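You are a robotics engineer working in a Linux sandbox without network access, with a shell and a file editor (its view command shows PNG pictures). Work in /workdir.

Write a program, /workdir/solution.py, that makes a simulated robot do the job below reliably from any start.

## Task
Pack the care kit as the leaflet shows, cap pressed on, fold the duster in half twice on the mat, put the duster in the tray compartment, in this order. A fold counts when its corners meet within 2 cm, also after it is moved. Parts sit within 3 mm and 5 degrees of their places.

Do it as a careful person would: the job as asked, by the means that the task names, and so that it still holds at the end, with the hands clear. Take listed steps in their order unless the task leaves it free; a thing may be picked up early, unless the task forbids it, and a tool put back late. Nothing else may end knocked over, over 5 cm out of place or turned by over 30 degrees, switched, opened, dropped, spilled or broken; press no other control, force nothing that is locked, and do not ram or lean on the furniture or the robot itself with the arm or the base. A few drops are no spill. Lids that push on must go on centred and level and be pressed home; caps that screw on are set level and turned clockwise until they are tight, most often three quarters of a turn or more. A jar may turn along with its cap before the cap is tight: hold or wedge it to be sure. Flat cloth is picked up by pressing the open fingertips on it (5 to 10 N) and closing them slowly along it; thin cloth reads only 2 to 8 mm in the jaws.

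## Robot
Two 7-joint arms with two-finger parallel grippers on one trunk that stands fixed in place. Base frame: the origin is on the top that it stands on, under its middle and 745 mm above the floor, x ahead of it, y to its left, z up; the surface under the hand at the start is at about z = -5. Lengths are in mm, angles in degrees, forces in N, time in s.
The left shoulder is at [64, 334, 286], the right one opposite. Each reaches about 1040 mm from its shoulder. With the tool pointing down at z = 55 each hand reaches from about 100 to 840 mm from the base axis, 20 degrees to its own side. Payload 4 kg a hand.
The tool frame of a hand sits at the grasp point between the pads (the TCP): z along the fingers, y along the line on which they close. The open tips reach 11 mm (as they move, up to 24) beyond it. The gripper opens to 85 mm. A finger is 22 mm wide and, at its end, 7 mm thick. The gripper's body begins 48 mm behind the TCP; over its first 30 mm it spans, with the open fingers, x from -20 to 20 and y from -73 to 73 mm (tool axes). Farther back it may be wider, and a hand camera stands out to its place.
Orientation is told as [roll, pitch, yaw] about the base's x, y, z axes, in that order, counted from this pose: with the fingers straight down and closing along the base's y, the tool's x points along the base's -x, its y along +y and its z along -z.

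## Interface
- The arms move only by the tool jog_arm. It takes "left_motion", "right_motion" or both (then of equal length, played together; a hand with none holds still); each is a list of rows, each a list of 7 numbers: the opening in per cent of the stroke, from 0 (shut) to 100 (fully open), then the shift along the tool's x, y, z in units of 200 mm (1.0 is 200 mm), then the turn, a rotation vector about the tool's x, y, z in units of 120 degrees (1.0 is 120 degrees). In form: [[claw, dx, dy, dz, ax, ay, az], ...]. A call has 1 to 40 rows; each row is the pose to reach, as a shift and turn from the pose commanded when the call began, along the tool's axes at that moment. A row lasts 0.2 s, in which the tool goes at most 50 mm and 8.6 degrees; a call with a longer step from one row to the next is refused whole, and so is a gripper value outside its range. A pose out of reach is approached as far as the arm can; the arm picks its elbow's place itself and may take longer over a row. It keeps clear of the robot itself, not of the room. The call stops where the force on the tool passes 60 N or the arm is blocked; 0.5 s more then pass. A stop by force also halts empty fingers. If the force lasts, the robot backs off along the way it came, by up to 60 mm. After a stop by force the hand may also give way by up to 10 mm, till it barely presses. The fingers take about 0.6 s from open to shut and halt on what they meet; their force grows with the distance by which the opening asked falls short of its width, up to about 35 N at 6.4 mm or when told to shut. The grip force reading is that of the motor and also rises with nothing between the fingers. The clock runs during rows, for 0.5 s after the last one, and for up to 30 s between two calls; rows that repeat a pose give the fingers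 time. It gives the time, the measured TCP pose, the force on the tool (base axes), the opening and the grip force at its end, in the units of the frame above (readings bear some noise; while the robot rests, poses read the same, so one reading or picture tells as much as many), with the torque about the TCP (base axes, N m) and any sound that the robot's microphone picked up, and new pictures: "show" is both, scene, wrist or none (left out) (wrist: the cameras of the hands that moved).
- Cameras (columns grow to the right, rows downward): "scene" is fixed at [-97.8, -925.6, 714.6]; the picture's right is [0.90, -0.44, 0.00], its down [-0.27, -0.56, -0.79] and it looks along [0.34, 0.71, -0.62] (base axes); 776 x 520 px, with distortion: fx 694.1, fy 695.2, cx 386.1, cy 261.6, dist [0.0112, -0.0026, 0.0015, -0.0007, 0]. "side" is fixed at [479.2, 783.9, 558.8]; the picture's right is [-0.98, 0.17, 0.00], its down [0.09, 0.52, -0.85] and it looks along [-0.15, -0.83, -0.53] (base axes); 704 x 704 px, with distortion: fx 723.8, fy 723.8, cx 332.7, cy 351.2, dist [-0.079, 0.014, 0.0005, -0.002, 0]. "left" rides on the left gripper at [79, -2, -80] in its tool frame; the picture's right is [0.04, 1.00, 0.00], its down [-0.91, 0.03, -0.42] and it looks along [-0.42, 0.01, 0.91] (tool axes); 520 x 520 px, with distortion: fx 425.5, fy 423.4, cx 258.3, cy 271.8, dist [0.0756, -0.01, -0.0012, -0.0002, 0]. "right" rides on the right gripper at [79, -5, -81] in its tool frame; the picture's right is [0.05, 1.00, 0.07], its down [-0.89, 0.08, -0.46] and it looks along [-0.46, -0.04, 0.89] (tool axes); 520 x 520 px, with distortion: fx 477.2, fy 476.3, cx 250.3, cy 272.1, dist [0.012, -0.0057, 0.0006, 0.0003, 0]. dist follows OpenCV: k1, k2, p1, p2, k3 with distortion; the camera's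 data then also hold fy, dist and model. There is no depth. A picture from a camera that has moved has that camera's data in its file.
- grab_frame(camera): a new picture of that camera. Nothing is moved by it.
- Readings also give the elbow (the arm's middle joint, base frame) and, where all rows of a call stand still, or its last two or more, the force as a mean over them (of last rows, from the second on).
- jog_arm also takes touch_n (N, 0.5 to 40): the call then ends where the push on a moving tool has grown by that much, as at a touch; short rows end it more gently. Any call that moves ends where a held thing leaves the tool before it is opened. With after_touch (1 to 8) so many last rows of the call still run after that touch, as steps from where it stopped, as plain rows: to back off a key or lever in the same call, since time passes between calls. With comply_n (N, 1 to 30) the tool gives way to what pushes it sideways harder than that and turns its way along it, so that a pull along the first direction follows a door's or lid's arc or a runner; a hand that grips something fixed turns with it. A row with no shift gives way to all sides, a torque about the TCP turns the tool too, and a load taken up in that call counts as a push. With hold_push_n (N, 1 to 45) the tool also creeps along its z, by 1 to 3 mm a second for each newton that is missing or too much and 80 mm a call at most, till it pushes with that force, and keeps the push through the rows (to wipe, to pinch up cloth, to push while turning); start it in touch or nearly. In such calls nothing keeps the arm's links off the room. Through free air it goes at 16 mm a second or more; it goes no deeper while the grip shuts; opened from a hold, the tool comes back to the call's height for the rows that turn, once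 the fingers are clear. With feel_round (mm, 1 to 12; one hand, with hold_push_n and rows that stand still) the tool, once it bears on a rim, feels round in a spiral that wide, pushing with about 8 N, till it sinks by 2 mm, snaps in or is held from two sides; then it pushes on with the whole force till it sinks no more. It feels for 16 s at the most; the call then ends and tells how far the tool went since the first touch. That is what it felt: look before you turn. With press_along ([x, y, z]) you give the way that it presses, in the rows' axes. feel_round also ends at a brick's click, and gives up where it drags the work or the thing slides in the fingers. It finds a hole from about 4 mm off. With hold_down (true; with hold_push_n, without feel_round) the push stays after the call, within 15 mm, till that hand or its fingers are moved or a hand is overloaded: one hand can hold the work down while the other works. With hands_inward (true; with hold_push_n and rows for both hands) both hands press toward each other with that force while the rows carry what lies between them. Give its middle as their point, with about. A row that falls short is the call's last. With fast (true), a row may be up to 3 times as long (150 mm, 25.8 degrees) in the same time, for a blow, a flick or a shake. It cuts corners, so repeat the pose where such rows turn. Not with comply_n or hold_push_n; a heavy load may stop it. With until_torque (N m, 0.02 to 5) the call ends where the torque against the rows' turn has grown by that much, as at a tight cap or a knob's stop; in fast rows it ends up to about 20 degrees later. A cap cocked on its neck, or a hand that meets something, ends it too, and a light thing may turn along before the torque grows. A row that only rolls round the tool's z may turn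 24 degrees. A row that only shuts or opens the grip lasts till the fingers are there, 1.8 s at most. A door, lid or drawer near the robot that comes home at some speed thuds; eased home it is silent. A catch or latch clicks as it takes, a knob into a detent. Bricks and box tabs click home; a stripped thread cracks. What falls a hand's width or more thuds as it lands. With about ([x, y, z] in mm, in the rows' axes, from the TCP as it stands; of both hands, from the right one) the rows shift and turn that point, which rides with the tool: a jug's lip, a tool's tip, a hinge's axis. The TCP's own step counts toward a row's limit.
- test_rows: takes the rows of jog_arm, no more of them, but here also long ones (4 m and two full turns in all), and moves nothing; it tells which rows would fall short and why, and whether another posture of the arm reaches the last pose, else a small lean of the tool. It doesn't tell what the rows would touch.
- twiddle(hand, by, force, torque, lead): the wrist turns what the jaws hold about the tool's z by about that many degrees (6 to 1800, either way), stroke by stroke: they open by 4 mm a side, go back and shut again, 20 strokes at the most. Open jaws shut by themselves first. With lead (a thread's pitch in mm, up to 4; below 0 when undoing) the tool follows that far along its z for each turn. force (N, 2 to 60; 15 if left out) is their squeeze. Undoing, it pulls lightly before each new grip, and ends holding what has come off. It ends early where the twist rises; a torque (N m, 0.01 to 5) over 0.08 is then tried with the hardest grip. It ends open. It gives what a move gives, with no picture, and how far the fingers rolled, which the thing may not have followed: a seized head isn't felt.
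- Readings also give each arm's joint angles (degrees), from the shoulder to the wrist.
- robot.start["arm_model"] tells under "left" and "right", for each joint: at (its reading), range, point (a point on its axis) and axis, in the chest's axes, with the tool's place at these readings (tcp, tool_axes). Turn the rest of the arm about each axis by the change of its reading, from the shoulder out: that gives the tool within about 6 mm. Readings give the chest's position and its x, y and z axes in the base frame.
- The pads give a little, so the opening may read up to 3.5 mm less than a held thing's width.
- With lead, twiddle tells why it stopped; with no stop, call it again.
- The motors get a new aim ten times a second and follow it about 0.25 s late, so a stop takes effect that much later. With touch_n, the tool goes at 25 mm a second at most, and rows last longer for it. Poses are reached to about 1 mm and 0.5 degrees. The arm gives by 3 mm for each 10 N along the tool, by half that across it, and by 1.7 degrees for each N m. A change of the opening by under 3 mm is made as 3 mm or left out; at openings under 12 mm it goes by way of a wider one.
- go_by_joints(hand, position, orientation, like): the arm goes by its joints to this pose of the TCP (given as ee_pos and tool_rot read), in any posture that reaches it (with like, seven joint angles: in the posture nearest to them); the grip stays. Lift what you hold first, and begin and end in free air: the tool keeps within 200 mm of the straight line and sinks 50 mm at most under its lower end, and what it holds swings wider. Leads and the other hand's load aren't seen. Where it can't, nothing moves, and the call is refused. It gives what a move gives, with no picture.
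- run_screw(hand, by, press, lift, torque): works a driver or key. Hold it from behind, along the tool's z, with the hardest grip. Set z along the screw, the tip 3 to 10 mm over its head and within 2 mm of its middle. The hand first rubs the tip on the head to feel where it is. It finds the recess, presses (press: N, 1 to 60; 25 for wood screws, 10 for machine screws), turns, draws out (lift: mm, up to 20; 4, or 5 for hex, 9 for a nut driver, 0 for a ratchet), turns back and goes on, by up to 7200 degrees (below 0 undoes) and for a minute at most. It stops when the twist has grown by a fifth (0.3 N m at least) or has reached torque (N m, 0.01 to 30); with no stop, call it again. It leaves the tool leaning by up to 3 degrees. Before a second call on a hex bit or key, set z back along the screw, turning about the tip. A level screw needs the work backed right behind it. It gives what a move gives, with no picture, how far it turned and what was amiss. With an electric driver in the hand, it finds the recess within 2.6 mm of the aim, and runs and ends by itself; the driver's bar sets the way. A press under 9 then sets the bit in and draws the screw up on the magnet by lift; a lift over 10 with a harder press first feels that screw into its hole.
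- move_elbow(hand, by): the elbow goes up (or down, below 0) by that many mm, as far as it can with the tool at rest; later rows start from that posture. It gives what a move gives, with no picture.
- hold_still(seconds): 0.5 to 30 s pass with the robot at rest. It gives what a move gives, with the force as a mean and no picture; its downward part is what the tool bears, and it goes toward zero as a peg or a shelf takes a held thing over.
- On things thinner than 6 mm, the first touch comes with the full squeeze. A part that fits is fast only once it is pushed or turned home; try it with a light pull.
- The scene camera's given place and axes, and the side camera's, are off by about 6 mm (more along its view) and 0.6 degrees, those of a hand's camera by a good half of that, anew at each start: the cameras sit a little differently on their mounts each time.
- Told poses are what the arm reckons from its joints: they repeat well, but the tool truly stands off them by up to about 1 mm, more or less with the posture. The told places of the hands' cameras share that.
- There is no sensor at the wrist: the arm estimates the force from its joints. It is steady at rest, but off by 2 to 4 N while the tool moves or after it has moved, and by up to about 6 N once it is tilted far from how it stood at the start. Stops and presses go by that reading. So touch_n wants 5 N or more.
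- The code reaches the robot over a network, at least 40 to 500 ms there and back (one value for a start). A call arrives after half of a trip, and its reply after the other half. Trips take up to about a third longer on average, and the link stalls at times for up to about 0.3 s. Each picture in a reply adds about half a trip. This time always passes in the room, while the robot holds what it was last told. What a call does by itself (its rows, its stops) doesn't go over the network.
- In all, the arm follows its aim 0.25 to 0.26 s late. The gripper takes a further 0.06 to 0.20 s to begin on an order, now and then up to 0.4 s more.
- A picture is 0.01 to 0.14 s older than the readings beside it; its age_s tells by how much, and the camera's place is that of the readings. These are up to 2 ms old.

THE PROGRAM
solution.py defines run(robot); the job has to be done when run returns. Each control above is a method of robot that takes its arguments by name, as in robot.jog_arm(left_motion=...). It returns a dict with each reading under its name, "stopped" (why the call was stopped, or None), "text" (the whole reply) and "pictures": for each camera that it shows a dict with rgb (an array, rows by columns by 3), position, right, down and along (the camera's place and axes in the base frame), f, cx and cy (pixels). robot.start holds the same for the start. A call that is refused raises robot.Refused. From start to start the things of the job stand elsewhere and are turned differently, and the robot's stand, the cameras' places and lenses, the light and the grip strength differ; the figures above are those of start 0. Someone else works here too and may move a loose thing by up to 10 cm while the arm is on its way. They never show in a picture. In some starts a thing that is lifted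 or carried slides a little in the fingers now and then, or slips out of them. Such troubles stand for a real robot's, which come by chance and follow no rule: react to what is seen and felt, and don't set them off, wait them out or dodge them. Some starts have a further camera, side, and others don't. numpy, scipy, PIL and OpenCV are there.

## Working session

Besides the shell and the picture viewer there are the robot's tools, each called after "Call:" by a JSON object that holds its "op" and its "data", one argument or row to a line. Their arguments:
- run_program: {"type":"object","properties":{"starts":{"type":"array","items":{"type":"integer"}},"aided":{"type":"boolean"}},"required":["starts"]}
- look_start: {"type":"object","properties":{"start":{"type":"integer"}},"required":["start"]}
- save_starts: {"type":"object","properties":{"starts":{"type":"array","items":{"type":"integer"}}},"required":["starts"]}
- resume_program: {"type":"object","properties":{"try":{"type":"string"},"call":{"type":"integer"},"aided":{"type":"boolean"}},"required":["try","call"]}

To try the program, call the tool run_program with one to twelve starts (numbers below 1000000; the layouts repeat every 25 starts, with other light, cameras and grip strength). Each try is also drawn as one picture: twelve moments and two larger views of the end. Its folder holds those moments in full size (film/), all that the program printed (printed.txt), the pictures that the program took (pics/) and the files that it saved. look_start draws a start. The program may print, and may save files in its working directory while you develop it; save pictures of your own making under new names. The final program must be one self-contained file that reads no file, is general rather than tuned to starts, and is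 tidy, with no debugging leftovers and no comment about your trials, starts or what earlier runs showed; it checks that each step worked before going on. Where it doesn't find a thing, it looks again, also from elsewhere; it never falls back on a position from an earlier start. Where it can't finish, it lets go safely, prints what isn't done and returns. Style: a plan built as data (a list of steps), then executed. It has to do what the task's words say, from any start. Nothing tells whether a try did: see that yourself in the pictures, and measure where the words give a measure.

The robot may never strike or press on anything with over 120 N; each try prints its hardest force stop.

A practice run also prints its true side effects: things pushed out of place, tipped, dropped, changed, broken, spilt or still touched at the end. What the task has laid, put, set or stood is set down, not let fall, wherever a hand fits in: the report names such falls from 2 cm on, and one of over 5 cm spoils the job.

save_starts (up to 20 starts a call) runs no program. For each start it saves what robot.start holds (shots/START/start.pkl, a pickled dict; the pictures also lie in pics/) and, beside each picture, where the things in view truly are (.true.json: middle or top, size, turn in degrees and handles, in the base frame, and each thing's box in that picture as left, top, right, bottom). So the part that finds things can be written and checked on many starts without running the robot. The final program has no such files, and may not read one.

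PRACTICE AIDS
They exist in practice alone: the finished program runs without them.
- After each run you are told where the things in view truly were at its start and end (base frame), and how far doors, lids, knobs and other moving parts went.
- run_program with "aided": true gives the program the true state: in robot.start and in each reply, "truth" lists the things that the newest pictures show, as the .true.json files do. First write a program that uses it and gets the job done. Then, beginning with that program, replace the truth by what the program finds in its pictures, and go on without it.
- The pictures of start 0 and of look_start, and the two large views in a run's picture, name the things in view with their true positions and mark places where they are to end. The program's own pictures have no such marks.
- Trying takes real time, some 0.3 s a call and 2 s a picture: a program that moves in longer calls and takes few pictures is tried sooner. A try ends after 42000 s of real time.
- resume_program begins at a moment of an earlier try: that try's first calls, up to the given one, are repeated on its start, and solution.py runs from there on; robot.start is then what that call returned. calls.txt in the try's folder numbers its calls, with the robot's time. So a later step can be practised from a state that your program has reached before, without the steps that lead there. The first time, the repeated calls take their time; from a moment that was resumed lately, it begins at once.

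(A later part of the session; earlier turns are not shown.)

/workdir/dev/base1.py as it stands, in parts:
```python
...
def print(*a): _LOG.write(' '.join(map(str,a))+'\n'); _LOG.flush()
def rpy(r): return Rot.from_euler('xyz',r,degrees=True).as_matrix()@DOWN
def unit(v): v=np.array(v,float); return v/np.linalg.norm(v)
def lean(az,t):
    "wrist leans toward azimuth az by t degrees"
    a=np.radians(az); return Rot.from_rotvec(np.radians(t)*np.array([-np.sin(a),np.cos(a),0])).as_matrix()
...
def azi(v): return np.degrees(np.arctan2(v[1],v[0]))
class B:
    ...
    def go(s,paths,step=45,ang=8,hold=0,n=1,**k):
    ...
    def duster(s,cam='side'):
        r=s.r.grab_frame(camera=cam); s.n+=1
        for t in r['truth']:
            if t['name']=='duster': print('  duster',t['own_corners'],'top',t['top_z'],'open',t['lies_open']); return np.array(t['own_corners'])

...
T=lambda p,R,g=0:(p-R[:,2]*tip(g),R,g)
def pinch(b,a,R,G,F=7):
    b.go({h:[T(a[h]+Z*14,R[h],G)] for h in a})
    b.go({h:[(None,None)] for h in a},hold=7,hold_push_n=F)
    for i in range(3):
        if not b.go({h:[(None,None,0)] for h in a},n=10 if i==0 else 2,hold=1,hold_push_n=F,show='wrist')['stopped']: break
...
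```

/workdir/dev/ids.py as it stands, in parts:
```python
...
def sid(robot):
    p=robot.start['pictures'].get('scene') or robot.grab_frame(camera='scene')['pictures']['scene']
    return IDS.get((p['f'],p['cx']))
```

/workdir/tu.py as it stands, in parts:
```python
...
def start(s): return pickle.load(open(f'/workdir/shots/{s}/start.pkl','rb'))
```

View /workdir/v/m.png

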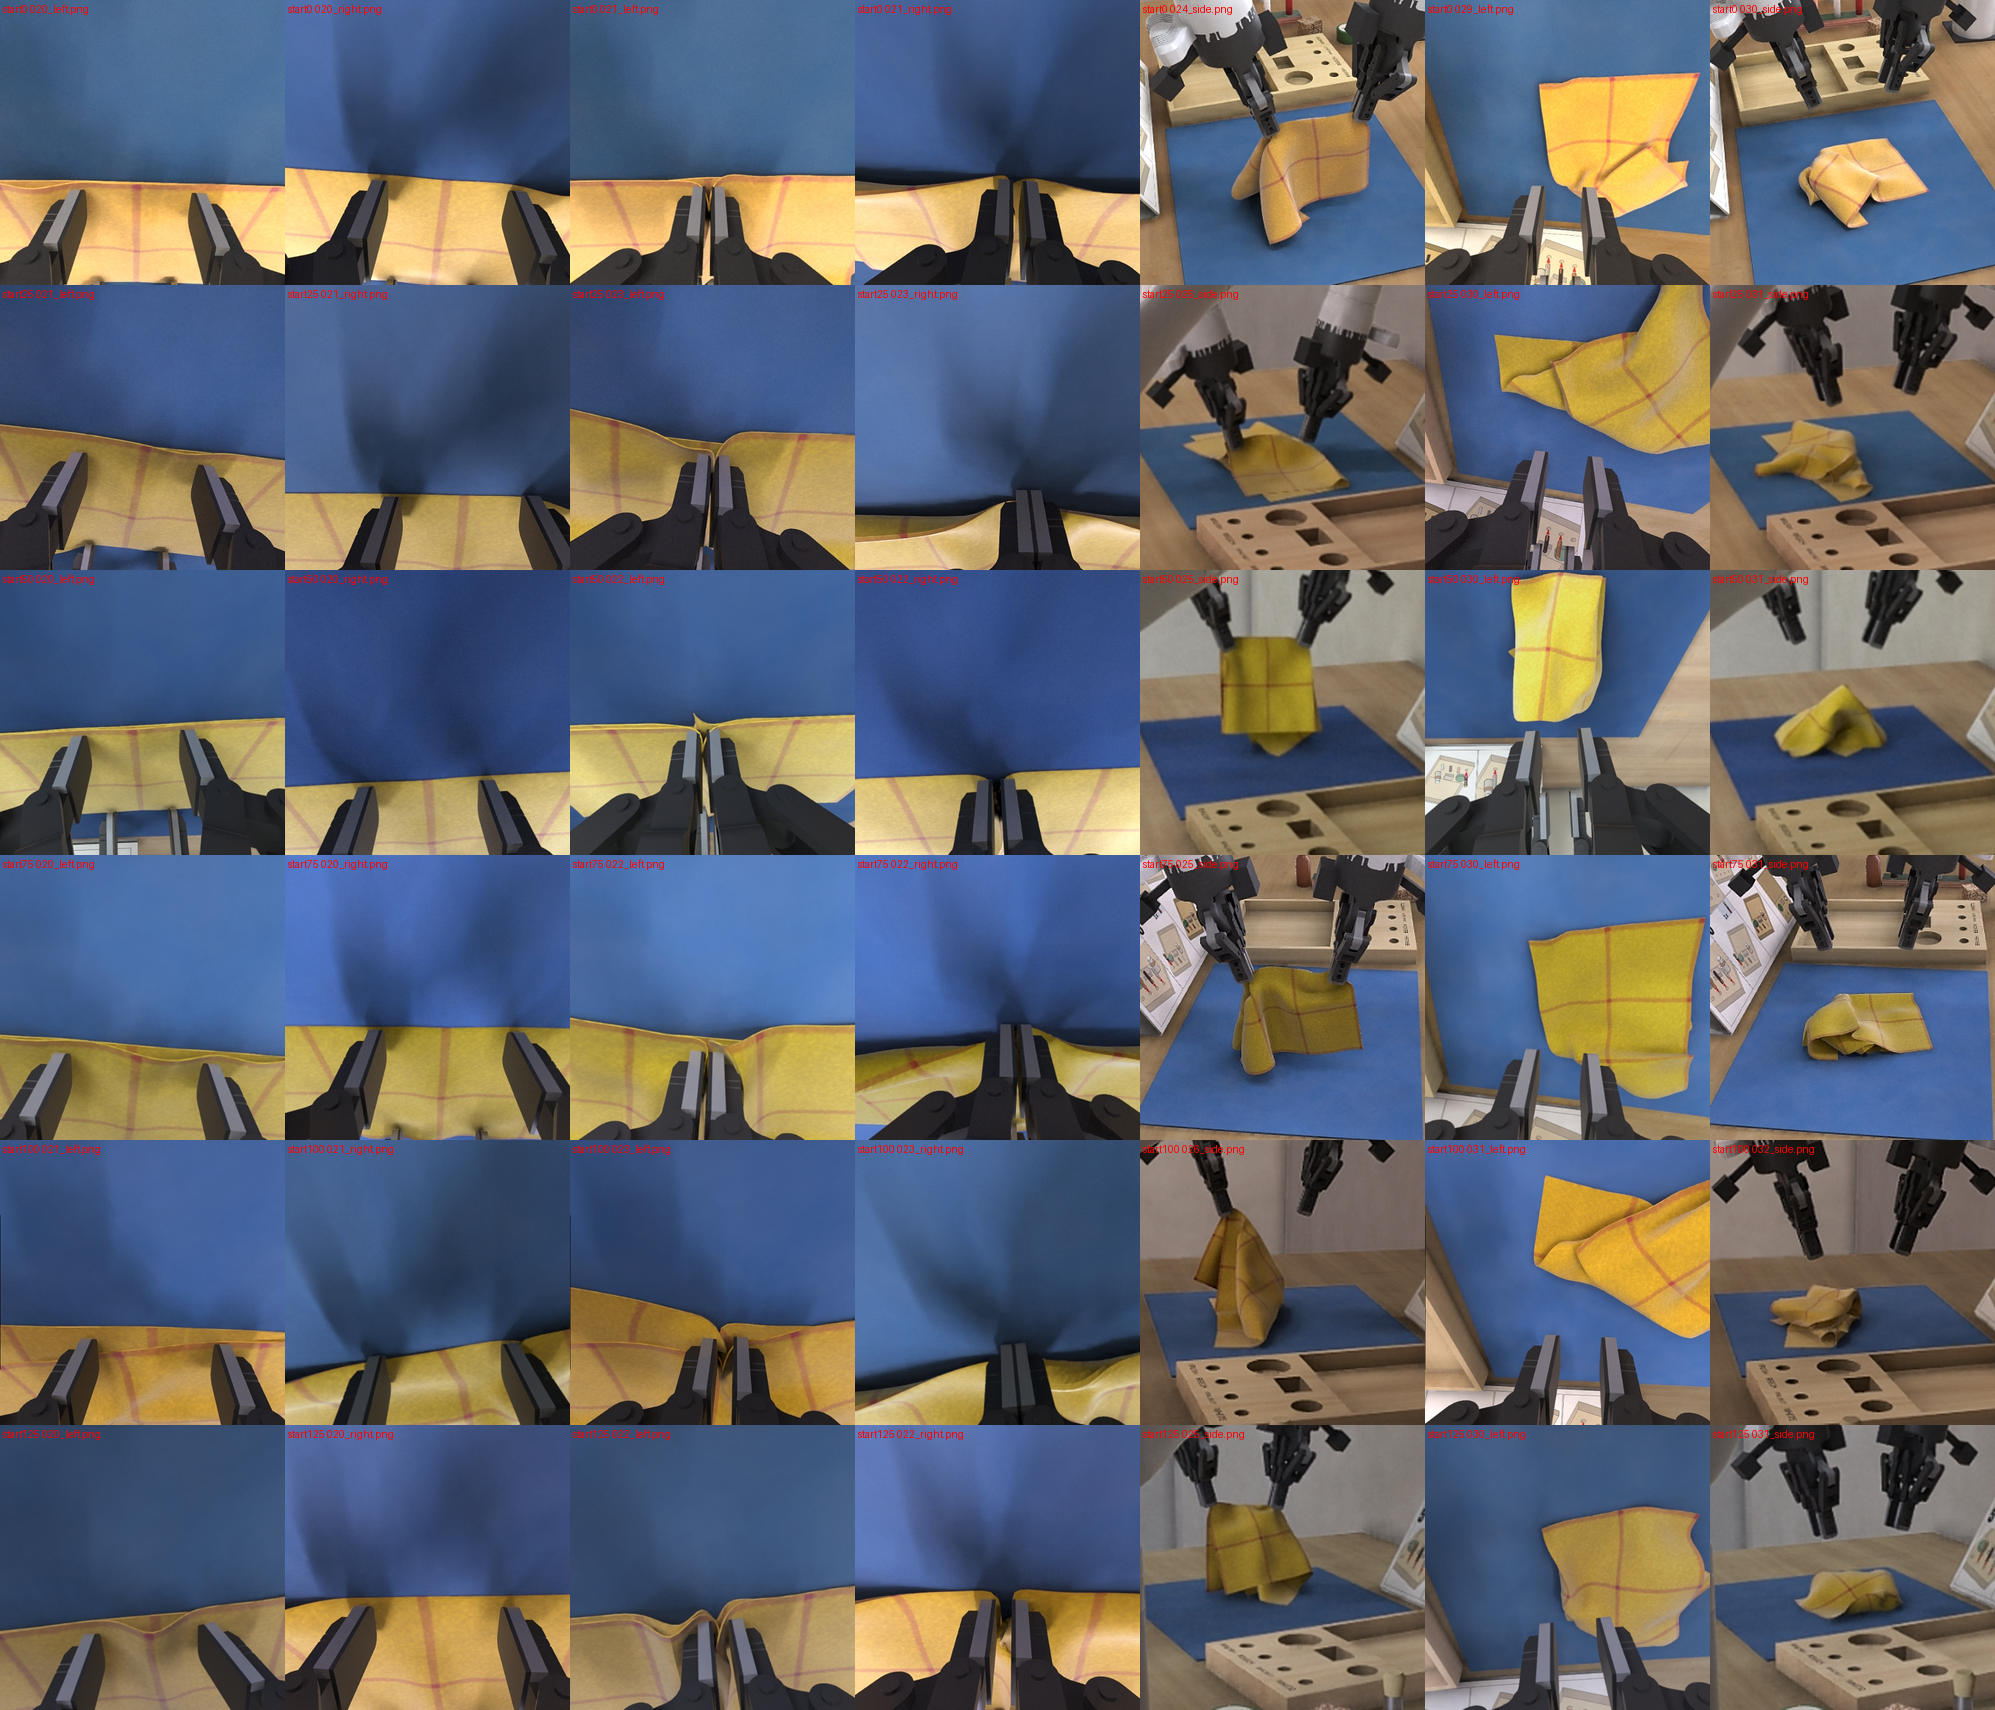

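```bash
cd /workdir && ls && cat dev/base1.py && cat solution.py | tail -80
```

```text
dev
lay.py
lg.sh
mkids.py
mont.py
pics
rows.py
runs
shots
solution.py
start0
truth_all.txt
tu.py
v
import numpy as np, cv2, pickle
from scipy.spatial.transform import Rotation as Rot
DOWN=np.diag([-1.,1.,-1.])
_LOG=open('log.txt','w')
def print(*a): _LOG.write(' '.join(map(str,a))+'\n'); _LOG.flush()
def rpy(r): return Rot.from_euler('xyz',r,degrees=True).as_matrix()@DOWN
def unit(v): v=np.array(v,float); return v/np.linalg.norm(v)
def lean(az,t):
    "wrist leans toward azimuth az by t degrees"
    a=np.radians(az); return Rot.from_rotvec(np.radians(t)*np.array([-np.sin(a),np.cos(a),0])).as_matrix()
def tip(g): return np.sqrt(57.1**2-(g/2-5)**2)-32.6
def azi(v): return np.degrees(np.arctan2(v[1],v[0]))
class B:
    def __init__(s,robot):
        s.r=robot; s.last=robot.start
        s.claw={h:(robot.start[h+'_finger_gap']/.852 if robot.start[h+'_finger_force']<3 else 0) for h in('left','right')}
        s.claw={h:min(100,max(0,v)) for h,v in s.claw.items()}
        s.cmd={h:s.pose(h) for h in('left','right')}; s.n=0
    def pose(s,h): return np.array(s.last[h+'_ee_pos']),rpy(s.last[h+'_tool_rot'])
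    def log(s,hs):
        L=s.last; s.n+=1
        extra=[l for l in L['text'].split('\n') if not l.startswith(('left_','right_','chest','t:','picture')) and 'joints allow' not in l]
        for h in hs: print('#%d t%.1f'%(s.n,L['t']),h[0],'aim',np.round(s.cmd[h][0],1),'at',L[h+'_ee_pos'],L[h+'_tool_rot'],'F',L[h+'_force'],'gap',L[h+'_finger_gap'],L[h+'_finger_force'],'q',[round(x) for x in L[h+'_joint angles']],[e[:90] for e in extra] or '')
    def go(s,paths,step=45,ang=8,hold=0,n=1,**k):
        "paths: {hand:[(p,R[,gap]),...]}"
        hs=list(paths); rows={h:[] for h in hs}
        cur={h:(*s.cmd[h],s.claw[h]) for h in hs}
        for j in range(len(paths[hs[0]])):
            m=n; seg={}
            for h in hs:
                w=paths[h][j]; p,R,c=cur[h]
                q=np.array(w[0],float) if w[0] is not None else p; Q=w[1] if w[1] is not None else R; d=min(100,w[2]/.85) if len(w)>2 else c
                rv=Rot.from_matrix(R.T@Q).as_rotvec(); seg[h]=(q,Q,d,rv)
                m=int(max(m,np.ceil(np.linalg.norm(q-p)/step),np.ceil(np.degrees(np.linalg.norm(rv))/ang)))
            for h in hs:
                p,R,c=cur[h]; q,Q,d,rv=seg[h]
                for i in range(1,m+1): rows[h].append((p+(q-p)*i/m,R@Rot.from_rotvec(rv*i/m).as_matrix(),c+(d-c)*i/m))
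                cur[h]=(q,Q,d)
        for h in hs: rows[h]+=[rows[h][-1]]*hold
        N=len(rows[hs[0]]); show=k.pop('show',None)
        for a in range(0,N,40):
            arg={}
            for h in hs:
                p0,R0=s.cmd[h]
                arg[h+'_motion']=[[float(np.clip(c,0,100)),*map(float,R0.T@(p-p0)/200),*map(float,Rot.from_matrix(R0.T@R).as_rotvec(degrees=True)/120)] for p,R,c in rows[h][a:a+40]]
                p,R,c=rows[h][a:a+40][-1]; s.cmd[h]=(p,R); s.claw[h]=c
            if show and a+40>=N: arg['show']=show
            s.last=s.r.jog_arm(**arg,**k); s.log(hs)
            short='out of reach' in s.last['text']
            if short or s.last['stopped'] or 'hold_push_n' in k or 'comply_n' in k:
                for h in hs: s.cmd[h]=s.pose(h)
            if s.last['stopped'] or short: break
        return s.last
    def duster(s,cam='side'):
        r=s.r.grab_frame(camera=cam); s.n+=1
        for t in r['truth']:
            if t['name']=='duster': print('  duster',t['own_corners'],'top',t['top_z'],'open',t['lies_open']); return np.array(t['own_corners'])

Z=np.array([0,0,1.])
T=lambda p,R,g=0:(p-R[:,2]*tip(g),R,g)
def pinch(b,a,R,G,F=7):
    b.go({h:[T(a[h]+Z*14,R[h],G)] for h in a})
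    b.go({h:[(None,None)] for h in a},hold=7,hold_push_n=F)
    for i in range(3):
        if not b.go({h:[(None,None,0)] for h in a},n=10 if i==0 else 2,hold=1,hold_push_n=F,show='wrist')['stopped']: break
def fold1(b,G=60,side=35,LEAN=20,release=True,F=7,off=0,shift=0):
    NL,NR,FR,FL=[np.array(c) for t in b.r.start['truth'] if t['name']=='duster' for c in t['own_corners']]
    u=unit(FL+FR-NL-NR); v=unit(FL-FR)
    a={'left':(FL+NL)/2-v*side-u*off,'right':(FR+NR)/2+v*side-u*off}; R0=rpy([0,0,azi(u)+90]); d=u
    b.go({'left':[T(a['left']+Z*100,R0,G)]})
    b.go({'right':[([400,-100,300],R0),T(a['right']+Z*100,R0,G)]})
    pinch(b,a,{h:R0 for h in a},G,F)
    a['left']=a['left']+v*3+u*shift; a['right']=a['right']-v*3+u*shift
    b.go({h:[T(a[h]+Z*150,R0),T(a[h]+Z*142-d*100,R0)] for h in a},step=15,hold=3); b.duster()
    b.go({h:[T(a[h]+Z*z+d*x,lean(azi(d),LEAN*f)@R0) for x,z,f in ((-65,108,.1),(-20,70,.4),(20,35,.8),(60,16,1))] for h in a},step=12)
    if not release: return a,u,v
    b.go({h:[T(a[h]+Z*(18+LEAN/3)+d*60,b.cmd[h][1],45)] for h in a},n=4)
    b.go({h:[(b.cmd[h][0]+Z*100+d*20,R0)] for h in a},step=25)
    return b.duster()

def scoop(b,h,e,v,R,L,F=8,tilt=2,out=12):
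    G=L+out; a=e+v*(L-G/2)
    R=lean(azi(-v),tilt)@R
    b.go({h:[T(a+Z*100,R,G),T(a+Z*14,R,G)]})
    b.go({h:[(None,None)]},hold=7,hold_push_n=F)
    b.go({h:[(b.cmd[h][0]+v*G/2,None,0)]},n=16,hold=2,hold_push_n=F,show='wrist')
    return e+v*L
                q=np.array(w[0],float) if w[0] is not None else p; Q=w[1] if w[1] is not None else R; d=min(100,w[2]/.85) if len(w)>2 else c
                rv=Rot.from_matrix(R.T@Q).as_rotvec(); seg[h]=(q,Q,d,rv)
                m=int(max(m,np.ceil(np.linalg.norm(q-p)/step),np.ceil(np.degrees(np.linalg.norm(rv))/ang)))
            for h in hs:
                p,R,c=cur[h]; q,Q,d,rv=seg[h]
                for i in range(1,m+1): rows[h].append((p+(q-p)*i/m,R@Rot.from_rotvec(rv*i/m).as_matrix(),c+(d-c)*i/m))
                cur[h]=(q,Q,d)
        for h in hs: rows[h]+=[rows[h][-1]]*hold
        N=len(rows[hs[0]]); show=k.pop('show',None)
        for a in range(0,N,40):
            arg={}
            for h in hs:
                p0,R0=s.cmd[h]
                arg[h+'_motion']=[[float(np.clip(c,0,100)),*map(float,R0.T@(p-p0)/200),*map(float,Rot.from_matrix(R0.T@R).as_rotvec(degrees=True)/120)] for p,R,c in rows[h][a:a+40]]
                p,R,c=rows[h][a:a+40][-1]; s.cmd[h]=(p,R); s.claw[h]=c
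            if show and a+40>=N: arg['show']=show
            s.last=s.r.jog_arm(**arg,**k); s.log(hs)
            short='out of reach' in s.last['text']
            if short or s.last['stopped'] or 'hold_push_n' in k or 'comply_n' in k:
                for h in hs: s.cmd[h]=s.pose(h)
            if s.last['stopped'] or short: break
        return s.last
    def duster(s,cam='side'):
        r=s.r.grab_frame(camera=cam); s.n+=1
        for t in r['truth']:
            if t['name']=='duster': print('  duster',t['own_corners'],'top',t['top_z'],'open',t['lies_open']); return np.array(t['own_corners'])

Z=np.array([0,0,1.])
T=lambda p,R,g=0:(p-R[:,2]*tip(g),R,g)
def pinch(b,a,R,G,F=7):
    b.go({h:[T(a[h]+Z*14,R[h],G)] for h in a})
    b.go({h:[(None,None)] for h in a},hold=7,hold_push_n=F)
    for i in range(3):
        if not b.go({h:[(None,None,0)] for h in a},n=10 if i==0 else 2,hold=1,hold_push_n=F,show='wrist')['stopped']: break
def fold1(b,G=60,side=35,LEAN=20,release=True,F=7,off=0,shift=0):
    NL,NR,FR,FL=[np.array(c) for t in b.r.start['truth'] if t['name']=='duster' for c in t['own_corners']]
    u=unit(FL+FR-NL-NR); v=unit(FL-FR)
    a={'left':(FL+NL)/2-v*side-u*off,'right':(FR+NR)/2+v*side-u*off}; R0=rpy([0,0,azi(u)+90]); d=u
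    b.go({'left':[T(a['left']+Z*100,R0,G)]})
    b.go({'right':[([400,-100,300],R0),T(a['right']+Z*100,R0,G)]})
    pinch(b,a,{h:R0 for h in a},G,F)
    a['left']=a['left']+v*3+u*shift; a['right']=a['right']-v*3+u*shift
    b.go({h:[T(a[h]+Z*150,R0),T(a[h]+Z*142-d*100,R0)] for h in a},step=15,hold=3); b.duster()
    b.go({h:[T(a[h]+Z*z+d*x,lean(azi(d),LEAN*f)@R0) for x,z,f in ((-65,108,.1),(-20,70,.4),(20,35,.8),(60,16,1))] for h in a},step=12)
    if not release: return a,u,v
    b.go({h:[T(a[h]+Z*(18+LEAN/3)+d*60,b.cmd[h][1],45)] for h in a},n=4)
    b.go({h:[(b.cmd[h][0]+Z*100+d*20,R0)] for h in a},step=25)
    return b.duster()

def scoop(b,h,e,v,R,L,F=8,tilt=2,out=12):
    G=L+out; a=e+v*(L-G/2)
    R=lean(azi(-v),tilt)@R
    b.go({h:[T(a+Z*100,R,G),T(a+Z*14,R,G)]})
    b.go({h:[(None,None)]},hold=7,hold_push_n=F)
    b.go({h:[(b.cmd[h][0]+v*G/2,None,0)]},n=16,hold=2,hold_push_n=F,show='wrist')
    return e+v*L
IDS= {(570.6, 374.9): 3, (528.6, 386.4): 75, (708.0, 376.0): 175, (540.2, 383.5): 23, (527.7, 387.7): 8, (524.4, 394.9): 225, (651.3, 388.3): 5, (729.5, 411.3): 17, (729.5, 375.7): 26, (722.2, 386.5): 21, (583.3, 384.8): 9, (729.5, 397.5): 2, (662.0, 397.7): 11, (701.0, 399.8): 25, (705.1, 364.7): 13, (722.2, 408.7): 6, (601.5, 380.9): 14, (583.5, 364.7): 19, (659.3, 380.7): 100, (664.4, 404.7): 200, (715.1, 378.7): 24, (546.3, 388.9): 125, (663.8, 396.9): 7, (694.1, 386.1): 0, (550.7, 387.5): 150, (722.2, 382.9): 22, (724.3, 411.3): 20, (708.0, 382.0): 10, (708.0, 391.1): 18, (701.0, 387.8): 15, (629.8, 387.8): 12, (615.3, 373.6): 16, (708.0, 388.9): 50, (558.0, 385.6): 4, (722.2, 392.6): 1}
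def sid(robot):
    p=robot.start['pictures'].get('scene') or robot.grab_frame(camera='scene')['pictures']['scene']
    return IDS.get((p['f'],p['cx']))
def run(robot):
    b=B(robot); S=sid(robot)
    off,LE,G,F,ins={0:(4,18,55,8,4),25:(5,18,55,8,6),50:(4,22,50,8,3),75:(4,15,60,5,5),100:(6,18,55,10,5),125:(0,15,55,30,4)}[S]; print((off,LE,G,F,ins))
    C=fold1(b,G=55,side=22,F=8,off=off,shift=-20)
    v=unit(C[3]-C[2]); v[2]=0; u=np.cross(v,Z); m=(C[2]+C[3])/2; m[2]=-1
    k=11*np.cos(np.radians(LE)); up=11*np.sin(np.radians(LE))
    a={'left':m+u*(ins+k)+Z*up,'right':m+u*(139+off-6-k)+Z*up}
    R={'left':lean(azi(-u),LE)@rpy([0,0,azi(u)]),'right':lean(azi(u),LE)@rpy([0,0,azi(u)+180])}
    b.go({'left':[T(a['left']+Z*100+v*60,R['left'],G)],'right':[T(a['right']+Z*100-v*100,R['right'],G)]})
    b.go({h:[T(a[h]+Z*50,R[h],G)] for h in a})
    b.go({h:[T(a[h]+Z*10,R[h],G)] for h in a})
    b.go({h:[T(a[h]+Z*1,R[h],G)] for h in a})
    b.go({h:[(None,None)] for h in a},hold=7,hold_push_n=F,show='wrist')
    for i in range(3):
        if not b.go({h:[(None,None,0)] for h in a},n=10 if i==0 else 2,hold=1,hold_push_n=F,show='wrist')['stopped']: break
    d=-v
    b.go({h:[T(a[h]+Z*150,R[h]),T(a[h]+Z*142-d*90,R[h])] for h in a},step=15,hold=3); b.duster()
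    b.go({h:[T(a[h]+Z*z+d*x,R[h]) for x,z,f in ((-55,108,.1),(-10,70,.4),(30,35,.8),(70,12,1))] for h in a},step=12)
    b.go({h:[(None,None,20)] for h in a},n=3)
    b.go({h:[(b.cmd[h][0]+Z*100,None)] for h in a},step=20); b.duster('left'); b.duster()
```

```bash
cd /workdir && cat dev/base0.py tu.py lg.sh rows.py mont.py mkids.py; ls runs; ls start0 start0/pics
```

```text
import numpy as np, cv2, pickle
from scipy.spatial.transform import Rotation as Rot
DOWN=np.diag([-1.,1.,-1.])
def rpy(r): return Rot.from_euler('xyz',r,degrees=True).as_matrix()@DOWN
class B:
    def __init__(s,robot):
        s.r=robot; s.last=robot.start; s.claw={'left':100,'right':100}
        s.mount={}
        for h in('left','right'):
            if h in robot.start['pictures']:
                p,R=s.pose(h);c=robot.start['pictures'][h]
                s.mount[h]=(R.T@(c['position']-p),R.T@np.c_[c['right'],c['down'],c['along']])
    def pose(s,h): return np.array(s.last[h+'_ee_pos']),rpy(s.last[h+'_tool_rot'])
    def rows(s,h,wps,claw=None,step=45,ang=8):
        p0,R0=s.pose(h); p,R=p0,R0; rows=[]
        if claw is not None: s.claw[h]=claw
        for q,Q in wps:
            q=np.array(q,float); rv=Rot.from_matrix(R.T@Q).as_rotvec()
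            n=int(max(1,np.ceil(np.linalg.norm(q-p)/step),np.ceil(np.degrees(np.linalg.norm(rv))/ang)))
            for i in range(1,n+1):
                pi=p+(q-p)*i/n; Ri=R@Rot.from_rotvec(rv*i/n).as_matrix()
                rows.append([float(s.claw[h]),*map(float,R0.T@(pi-p0)/200),*map(float,Rot.from_matrix(R0.T@Ri).as_rotvec(degrees=True)/120)])
            p,R=q,Q
        return rows
    def go(s,h,wps,claw=None,step=45,hold=0,**k):
        rows=s.rows(h,wps,claw,step); rows+=[rows[-1]]*hold
        s.last=s.r.jog_arm(**{h+'_motion':rows},**k)
        L=s.last
        print('t%.1f'%L['t'],h,'aim',np.round(wps[-1][0],1),'at',L[h+'_ee_pos'],L[h+'_tool_rot'],'F',L[h+'_force'],'gap',L[h+'_finger_gap'],L[h+'_finger_force'],'q',L[h+'_joint angles'],L['stopped'] or '',L.get('sound',''))
        return L
    def campose(s,h,target,dist,az,tilt):
        a,t=np.radians([az,tilt])
        along=np.array([np.sin(t)*np.cos(a),np.sin(t)*np.sin(a),-np.cos(t)])
        right=np.array([-np.sin(a),np.cos(a),0]); down=np.cross(along,right)
        R=np.c_[right,down,along]@s.mount[h][1].T
        return np.array(target)-dist*along-R@s.mount[h][0],R
import json,glob,pickle,numpy as np
def truth(s):
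    T={}
    for f in glob.glob(f'/workdir/shots/{s}/pics/*.true.json'):
        for t in json.load(open(f))['things']: T[t['name']]=t
    return T
def start(s): return pickle.load(open(f'/workdir/shots/{s}/start.pkl','rb'))
#!/bin/bash
# lg.sh N pattern
cd /workdir; n=$(ls runs | tail -1 | cut -d_ -f1); for d in $(ls -dv runs/${n}_*); do echo $d; grep -E "$1" $d/log.txt | sed 's/aim.* F / /; s/q \[[^]]*\]//; s/\.0\b//g'| cut -c1-${2:-150}; done
import sys,glob,os,re
from PIL import Image,ImageDraw
n=sorted(os.listdir('/workdir/runs'))[-1].split('_')[0]
k=int(sys.argv[1]); w=int(sys.argv[2]); sel=sys.argv[3:]
ds=sorted(glob.glob(f'/workdir/runs/{n}_*'),key=lambda d:int(re.search(r'start(\d+)',d)[1]))
if sel: ds=[d for d in ds if re.search(r'start(\d+)',d)[1] in sel]
M=Image.new('RGB',(k*w,len(ds)*w))
for j,d in enumerate(ds):
    for i,f in enumerate(sorted(glob.glob(d+'/pics/*.png'))[-k:]):
        im=Image.open(f).convert('RGB')
        if 'side' in f or 'scene' in f:
            import json,numpy as np
            c=json.load(open(f[:-3]+'json')); q=np.array([390,120,60])-c['position']; z=q@c['along']
            x,y=c['cx']+c['f']*(q@c['right'])/z,c['cy']+c['f']*(q@c['down'])/z; r=c['f']*200/z
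            im=im.crop((int(x-r),int(y-r),int(x+r),int(y+r)))
        im=im.resize((w,w),Image.LANCZOS); ImageDraw.Draw(im).text((3,3),d.split('_')[-1]+' '+os.path.basename(f),fill='red'); M.paste(im,(i*w,j*w))
M.save('/workdir/v/m.png')
import sys
from PIL import Image,ImageDraw
def mont(out,files,cols=3,w=520,h=None):
    ims=[Image.open(f).convert('RGB') for f in files]
    h=h or int(w*ims[0].size[1]/ims[0].size[0])
    M=Image.new('RGB',(cols*w,h*((len(ims)+cols-1)//cols)))
    for i,(im,f) in enumerate(zip(ims,files)):
        k=min(w/im.size[0],h/im.size[1]); im=im.resize((int(im.size[0]*k),int(im.size[1]*k)),Image.LANCZOS)
        ImageDraw.Draw(im).text((3,3),f.replace('runs/','').replace('pics/','')[-32:],fill='red'); M.paste(im,(w*(i%cols),h*(i//cols)))
    M.save(out)
if __name__=='__main__': mont('/workdir/v/m.png',sys.argv[3:],int(sys.argv[1]),int(sys.argv[2]))
from tu import *
import os
print('IDS=',{(float(start(s)['pictures']['scene']['f']),float(start(s)['pictures']['scene']['cx'])):s for s in map(int,os.listdir('shots'))})
print("def sid(robot):\n    p=robot.start['pictures'].get('scene') or robot.grab_frame(camera='scene')['pictures']['scene']\n    return IDS.get((p['f'],p['cx']))")
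003_start0
004_start0
005_start0
007_start0
007_start25
007_start50
007_start75
009_start0
009_start100
009_start125
009_start25
009_start50
009_start75
010_start0
010_start100
010_start125
010_start25
010_start50
010_start75
011_start0
011_start100
011_start125
011_start25
011_start50
011_start75
start0:
pics

start0/pics:
000_left.json
000_left.png
000_right.json
000_right.png
000_scene.json
000_scene.png
000_side.json
000_side.png
```

View /workdir/start0/pics/000_scene.png

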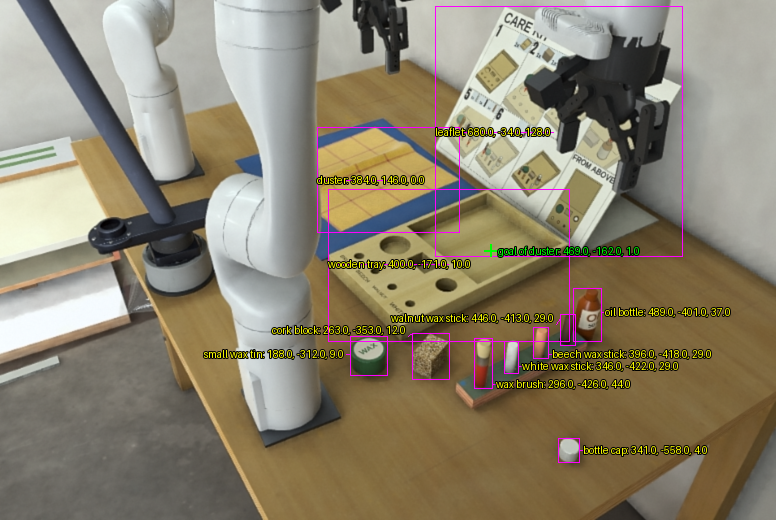

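```bash
cd /workdir && cat >> dev/base1.py <<'EOF'

def rz(a): return Rot.from_euler('z',a,degrees=True).as_matrix()
def fold1r(b,G=55,side=22,F=8,LEAN=20):
    NL,NR,FR,FL=[np.array(c) for t in b.r.start['truth'] if t['name']=='duster' for c in t['own_corners']]
    u=unit(FL+FR-NL-NR); v=unit(FL-FR); c=(NL+NR+FR+FL)/4; y=azi(u)
    a={'left':(FL+NL)/2-v*side,'right':(FR+NR)/2+v*side}; R0=rpy([0,0,y+270])
    b.go({'left':[([380,200,280],rpy([0,0,135])),T(a['left']+Z*100,R0,G)],'right':[([400,-330,300],rpy([0,0,135])),([380,-150,300],R0)]})
    b.go({'right':[T(a['right']+Z*100,R0,G)]})
    pinch(b,a,{h:R0 for h in a},G,F)
    a['left']=a['left']+v*3; a['right']=a['right']-v*3
    d=-v
    b.go({h:[T(a[h]+Z*150,R0)] for h in a},step=15)
    b.go({h:[T(c+rz(-90*f)@(a[h]-c)+Z*(150-8*f)-d*110*f,rz(-90*f)@R0) for f in np.linspace(0,1,19)[1:]] for h in a},step=25,hold=3)
    a={h:c+rz(-90)@(a[h]-c)-d*10 for h in a}; R0=rz(-90)@R0
    b.go({h:[T(a[h]+Z*z+d*x,lean(azi(d),LEAN*f)@R0) for x,z,f in ((-65,108,.1),(-20,70,.4),(20,35,.8),(60,16,1))] for h in a},step=12)
    b.go({h:[T(a[h]+Z*(18+LEAN/3)+d*60,b.cmd[h][1],45)] for h in a},n=4)
    b.go({h:[(b.cmd[h][0]+Z*100+d*20,R0)] for h in a},step=25)
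    b.go({'left':[(c+v*150+u*80+Z*150,rpy([0,0,y+225])),(c+v*170+Z*150,rpy([0,0,y+270]))],'right':[(c-v*170-u*80+Z*150,rpy([0,0,y+135])),(c-v*170+Z*150,rpy([0,0,y+90]))]})
    return b.duster()
def shut(b,hs,F,**k):
    b.go({h:[(None,None)] for h in hs},hold=7,hold_push_n=F)
    for i in range(3):
        if not b.go({h:[(None,None,0)] for h in hs},n=10 if i==0 else 2,hold=1,hold_push_n=F,**k)['stopped']: break
def snap(b,*cams):
    for c in cams: b.r.grab_frame(camera=c); b.n+=1
EOF
cat dev/base1.py dev/ids.py > solution.py; cat >> solution.py <<'EOF'
def run(robot):
    b=B(robot); S=sid(robot); LE=18; G=55; A,Bh='right','left'
    mode,p1,p2,p3={0:('tent',60,40,0),25:('tent',80,30,0),50:('tent',40,35,5),75:('stag',10,4,8),100:('stag',18,5,8),125:('tent',60,20,0)}[S]; print(mode,p1,p2,p3)
    C=fold1r(b)
    u=unit(C[3]-C[2]); u[2]=0; v=np.cross(Z,u); m=(C[2]+C[3])/2; m[2]=-1; w=-v
    k=11*np.cos(np.radians(LE)); up=11*np.sin(np.radians(LE))
    R={'left':lean(azi(v),LE)@rpy([0,0,azi(u)+270]),'right':lean(azi(-v),LE)@rpy([0,0,azi(u)+90])}
    a={A:m+w*(139-5-k)+Z*up}
    if mode=='tent':
        a[Bh]=m+w*(p2+k-11)+Z*up
        b.go({A:[T(a[A]+Z*60,R[A],G),T(a[A]+Z*3,R[A],G)],Bh:[T(a[Bh]+Z*90+v*80,R[Bh],G),T(a[Bh]+Z*60+v*80,R[Bh],G)]},step=30)
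        shut(b,[A],8); snap(b,Bh)
        b.go({A:[T(a[A]+Z*p1+w*(np.sqrt(130**2-p1**2)-130),R[A])]},step=10); snap(b,Bh); b.duster()
        b.go({Bh:[T(a[Bh]+Z*50+v*20,R[Bh],65),T(a[Bh]+Z*4,R[Bh],65)]},step=20,show='wrist')
        if p3: shut(b,[Bh],p3)
        else: b.go({Bh:[T(a[Bh]+Z*4,R[Bh],g) for g in np.linspace(60,0,11)]},hold=2)
        a[Bh]=a[Bh]
    else:
        q=m+w*(12+k)+Z*up; a[Bh]=m+w*(p2+k)+Z*up
        b.go({Bh:[T(q+Z*60,R[Bh],G),T(q+Z*4,R[Bh],G)],A:[T(a[A]+Z*90-v*40,R[A],G),T(a[A]+Z*40-v*20,R[A],G)]},step=30)
        b.go({Bh:[(None,None)]},hold=7,hold_push_n=6)
        b.go({Bh:[(b.cmd[Bh][0]+w*p1,None)]},n=6,hold_push_n=6,show='wrist')
        b.go({Bh:[(b.cmd[Bh][0]+Z*15,None),T(a[Bh]+Z*15,R[Bh],G)]},step=8,show='wrist'); b.duster()
        b.go({h:[T(a[h]+Z*3,R[h],G)] for h in a},step=10)
        shut(b,list(a),p3); snap(b,Bh)
    d=u
    b.go({h:[T(a[h]+Z*150,R[h]),T(a[h]+Z*142-d*100,R[h])] for h in a},step=12,hold=3); b.duster()
    b.go({h:[T(a[h]+Z*z+d*x,R[h]) for x,z,f in ((-65,108,.1),(-20,70,.4),(20,35,.8),(60,12,1))] for h in a},step=12)
    b.go({h:[(None,None,30)] for h in a},n=3)
    b.go({h:[(b.cmd[h][0]+Z*100,None)] for h in a},step=20); b.duster()
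EOF
```

```text
(no output)
```

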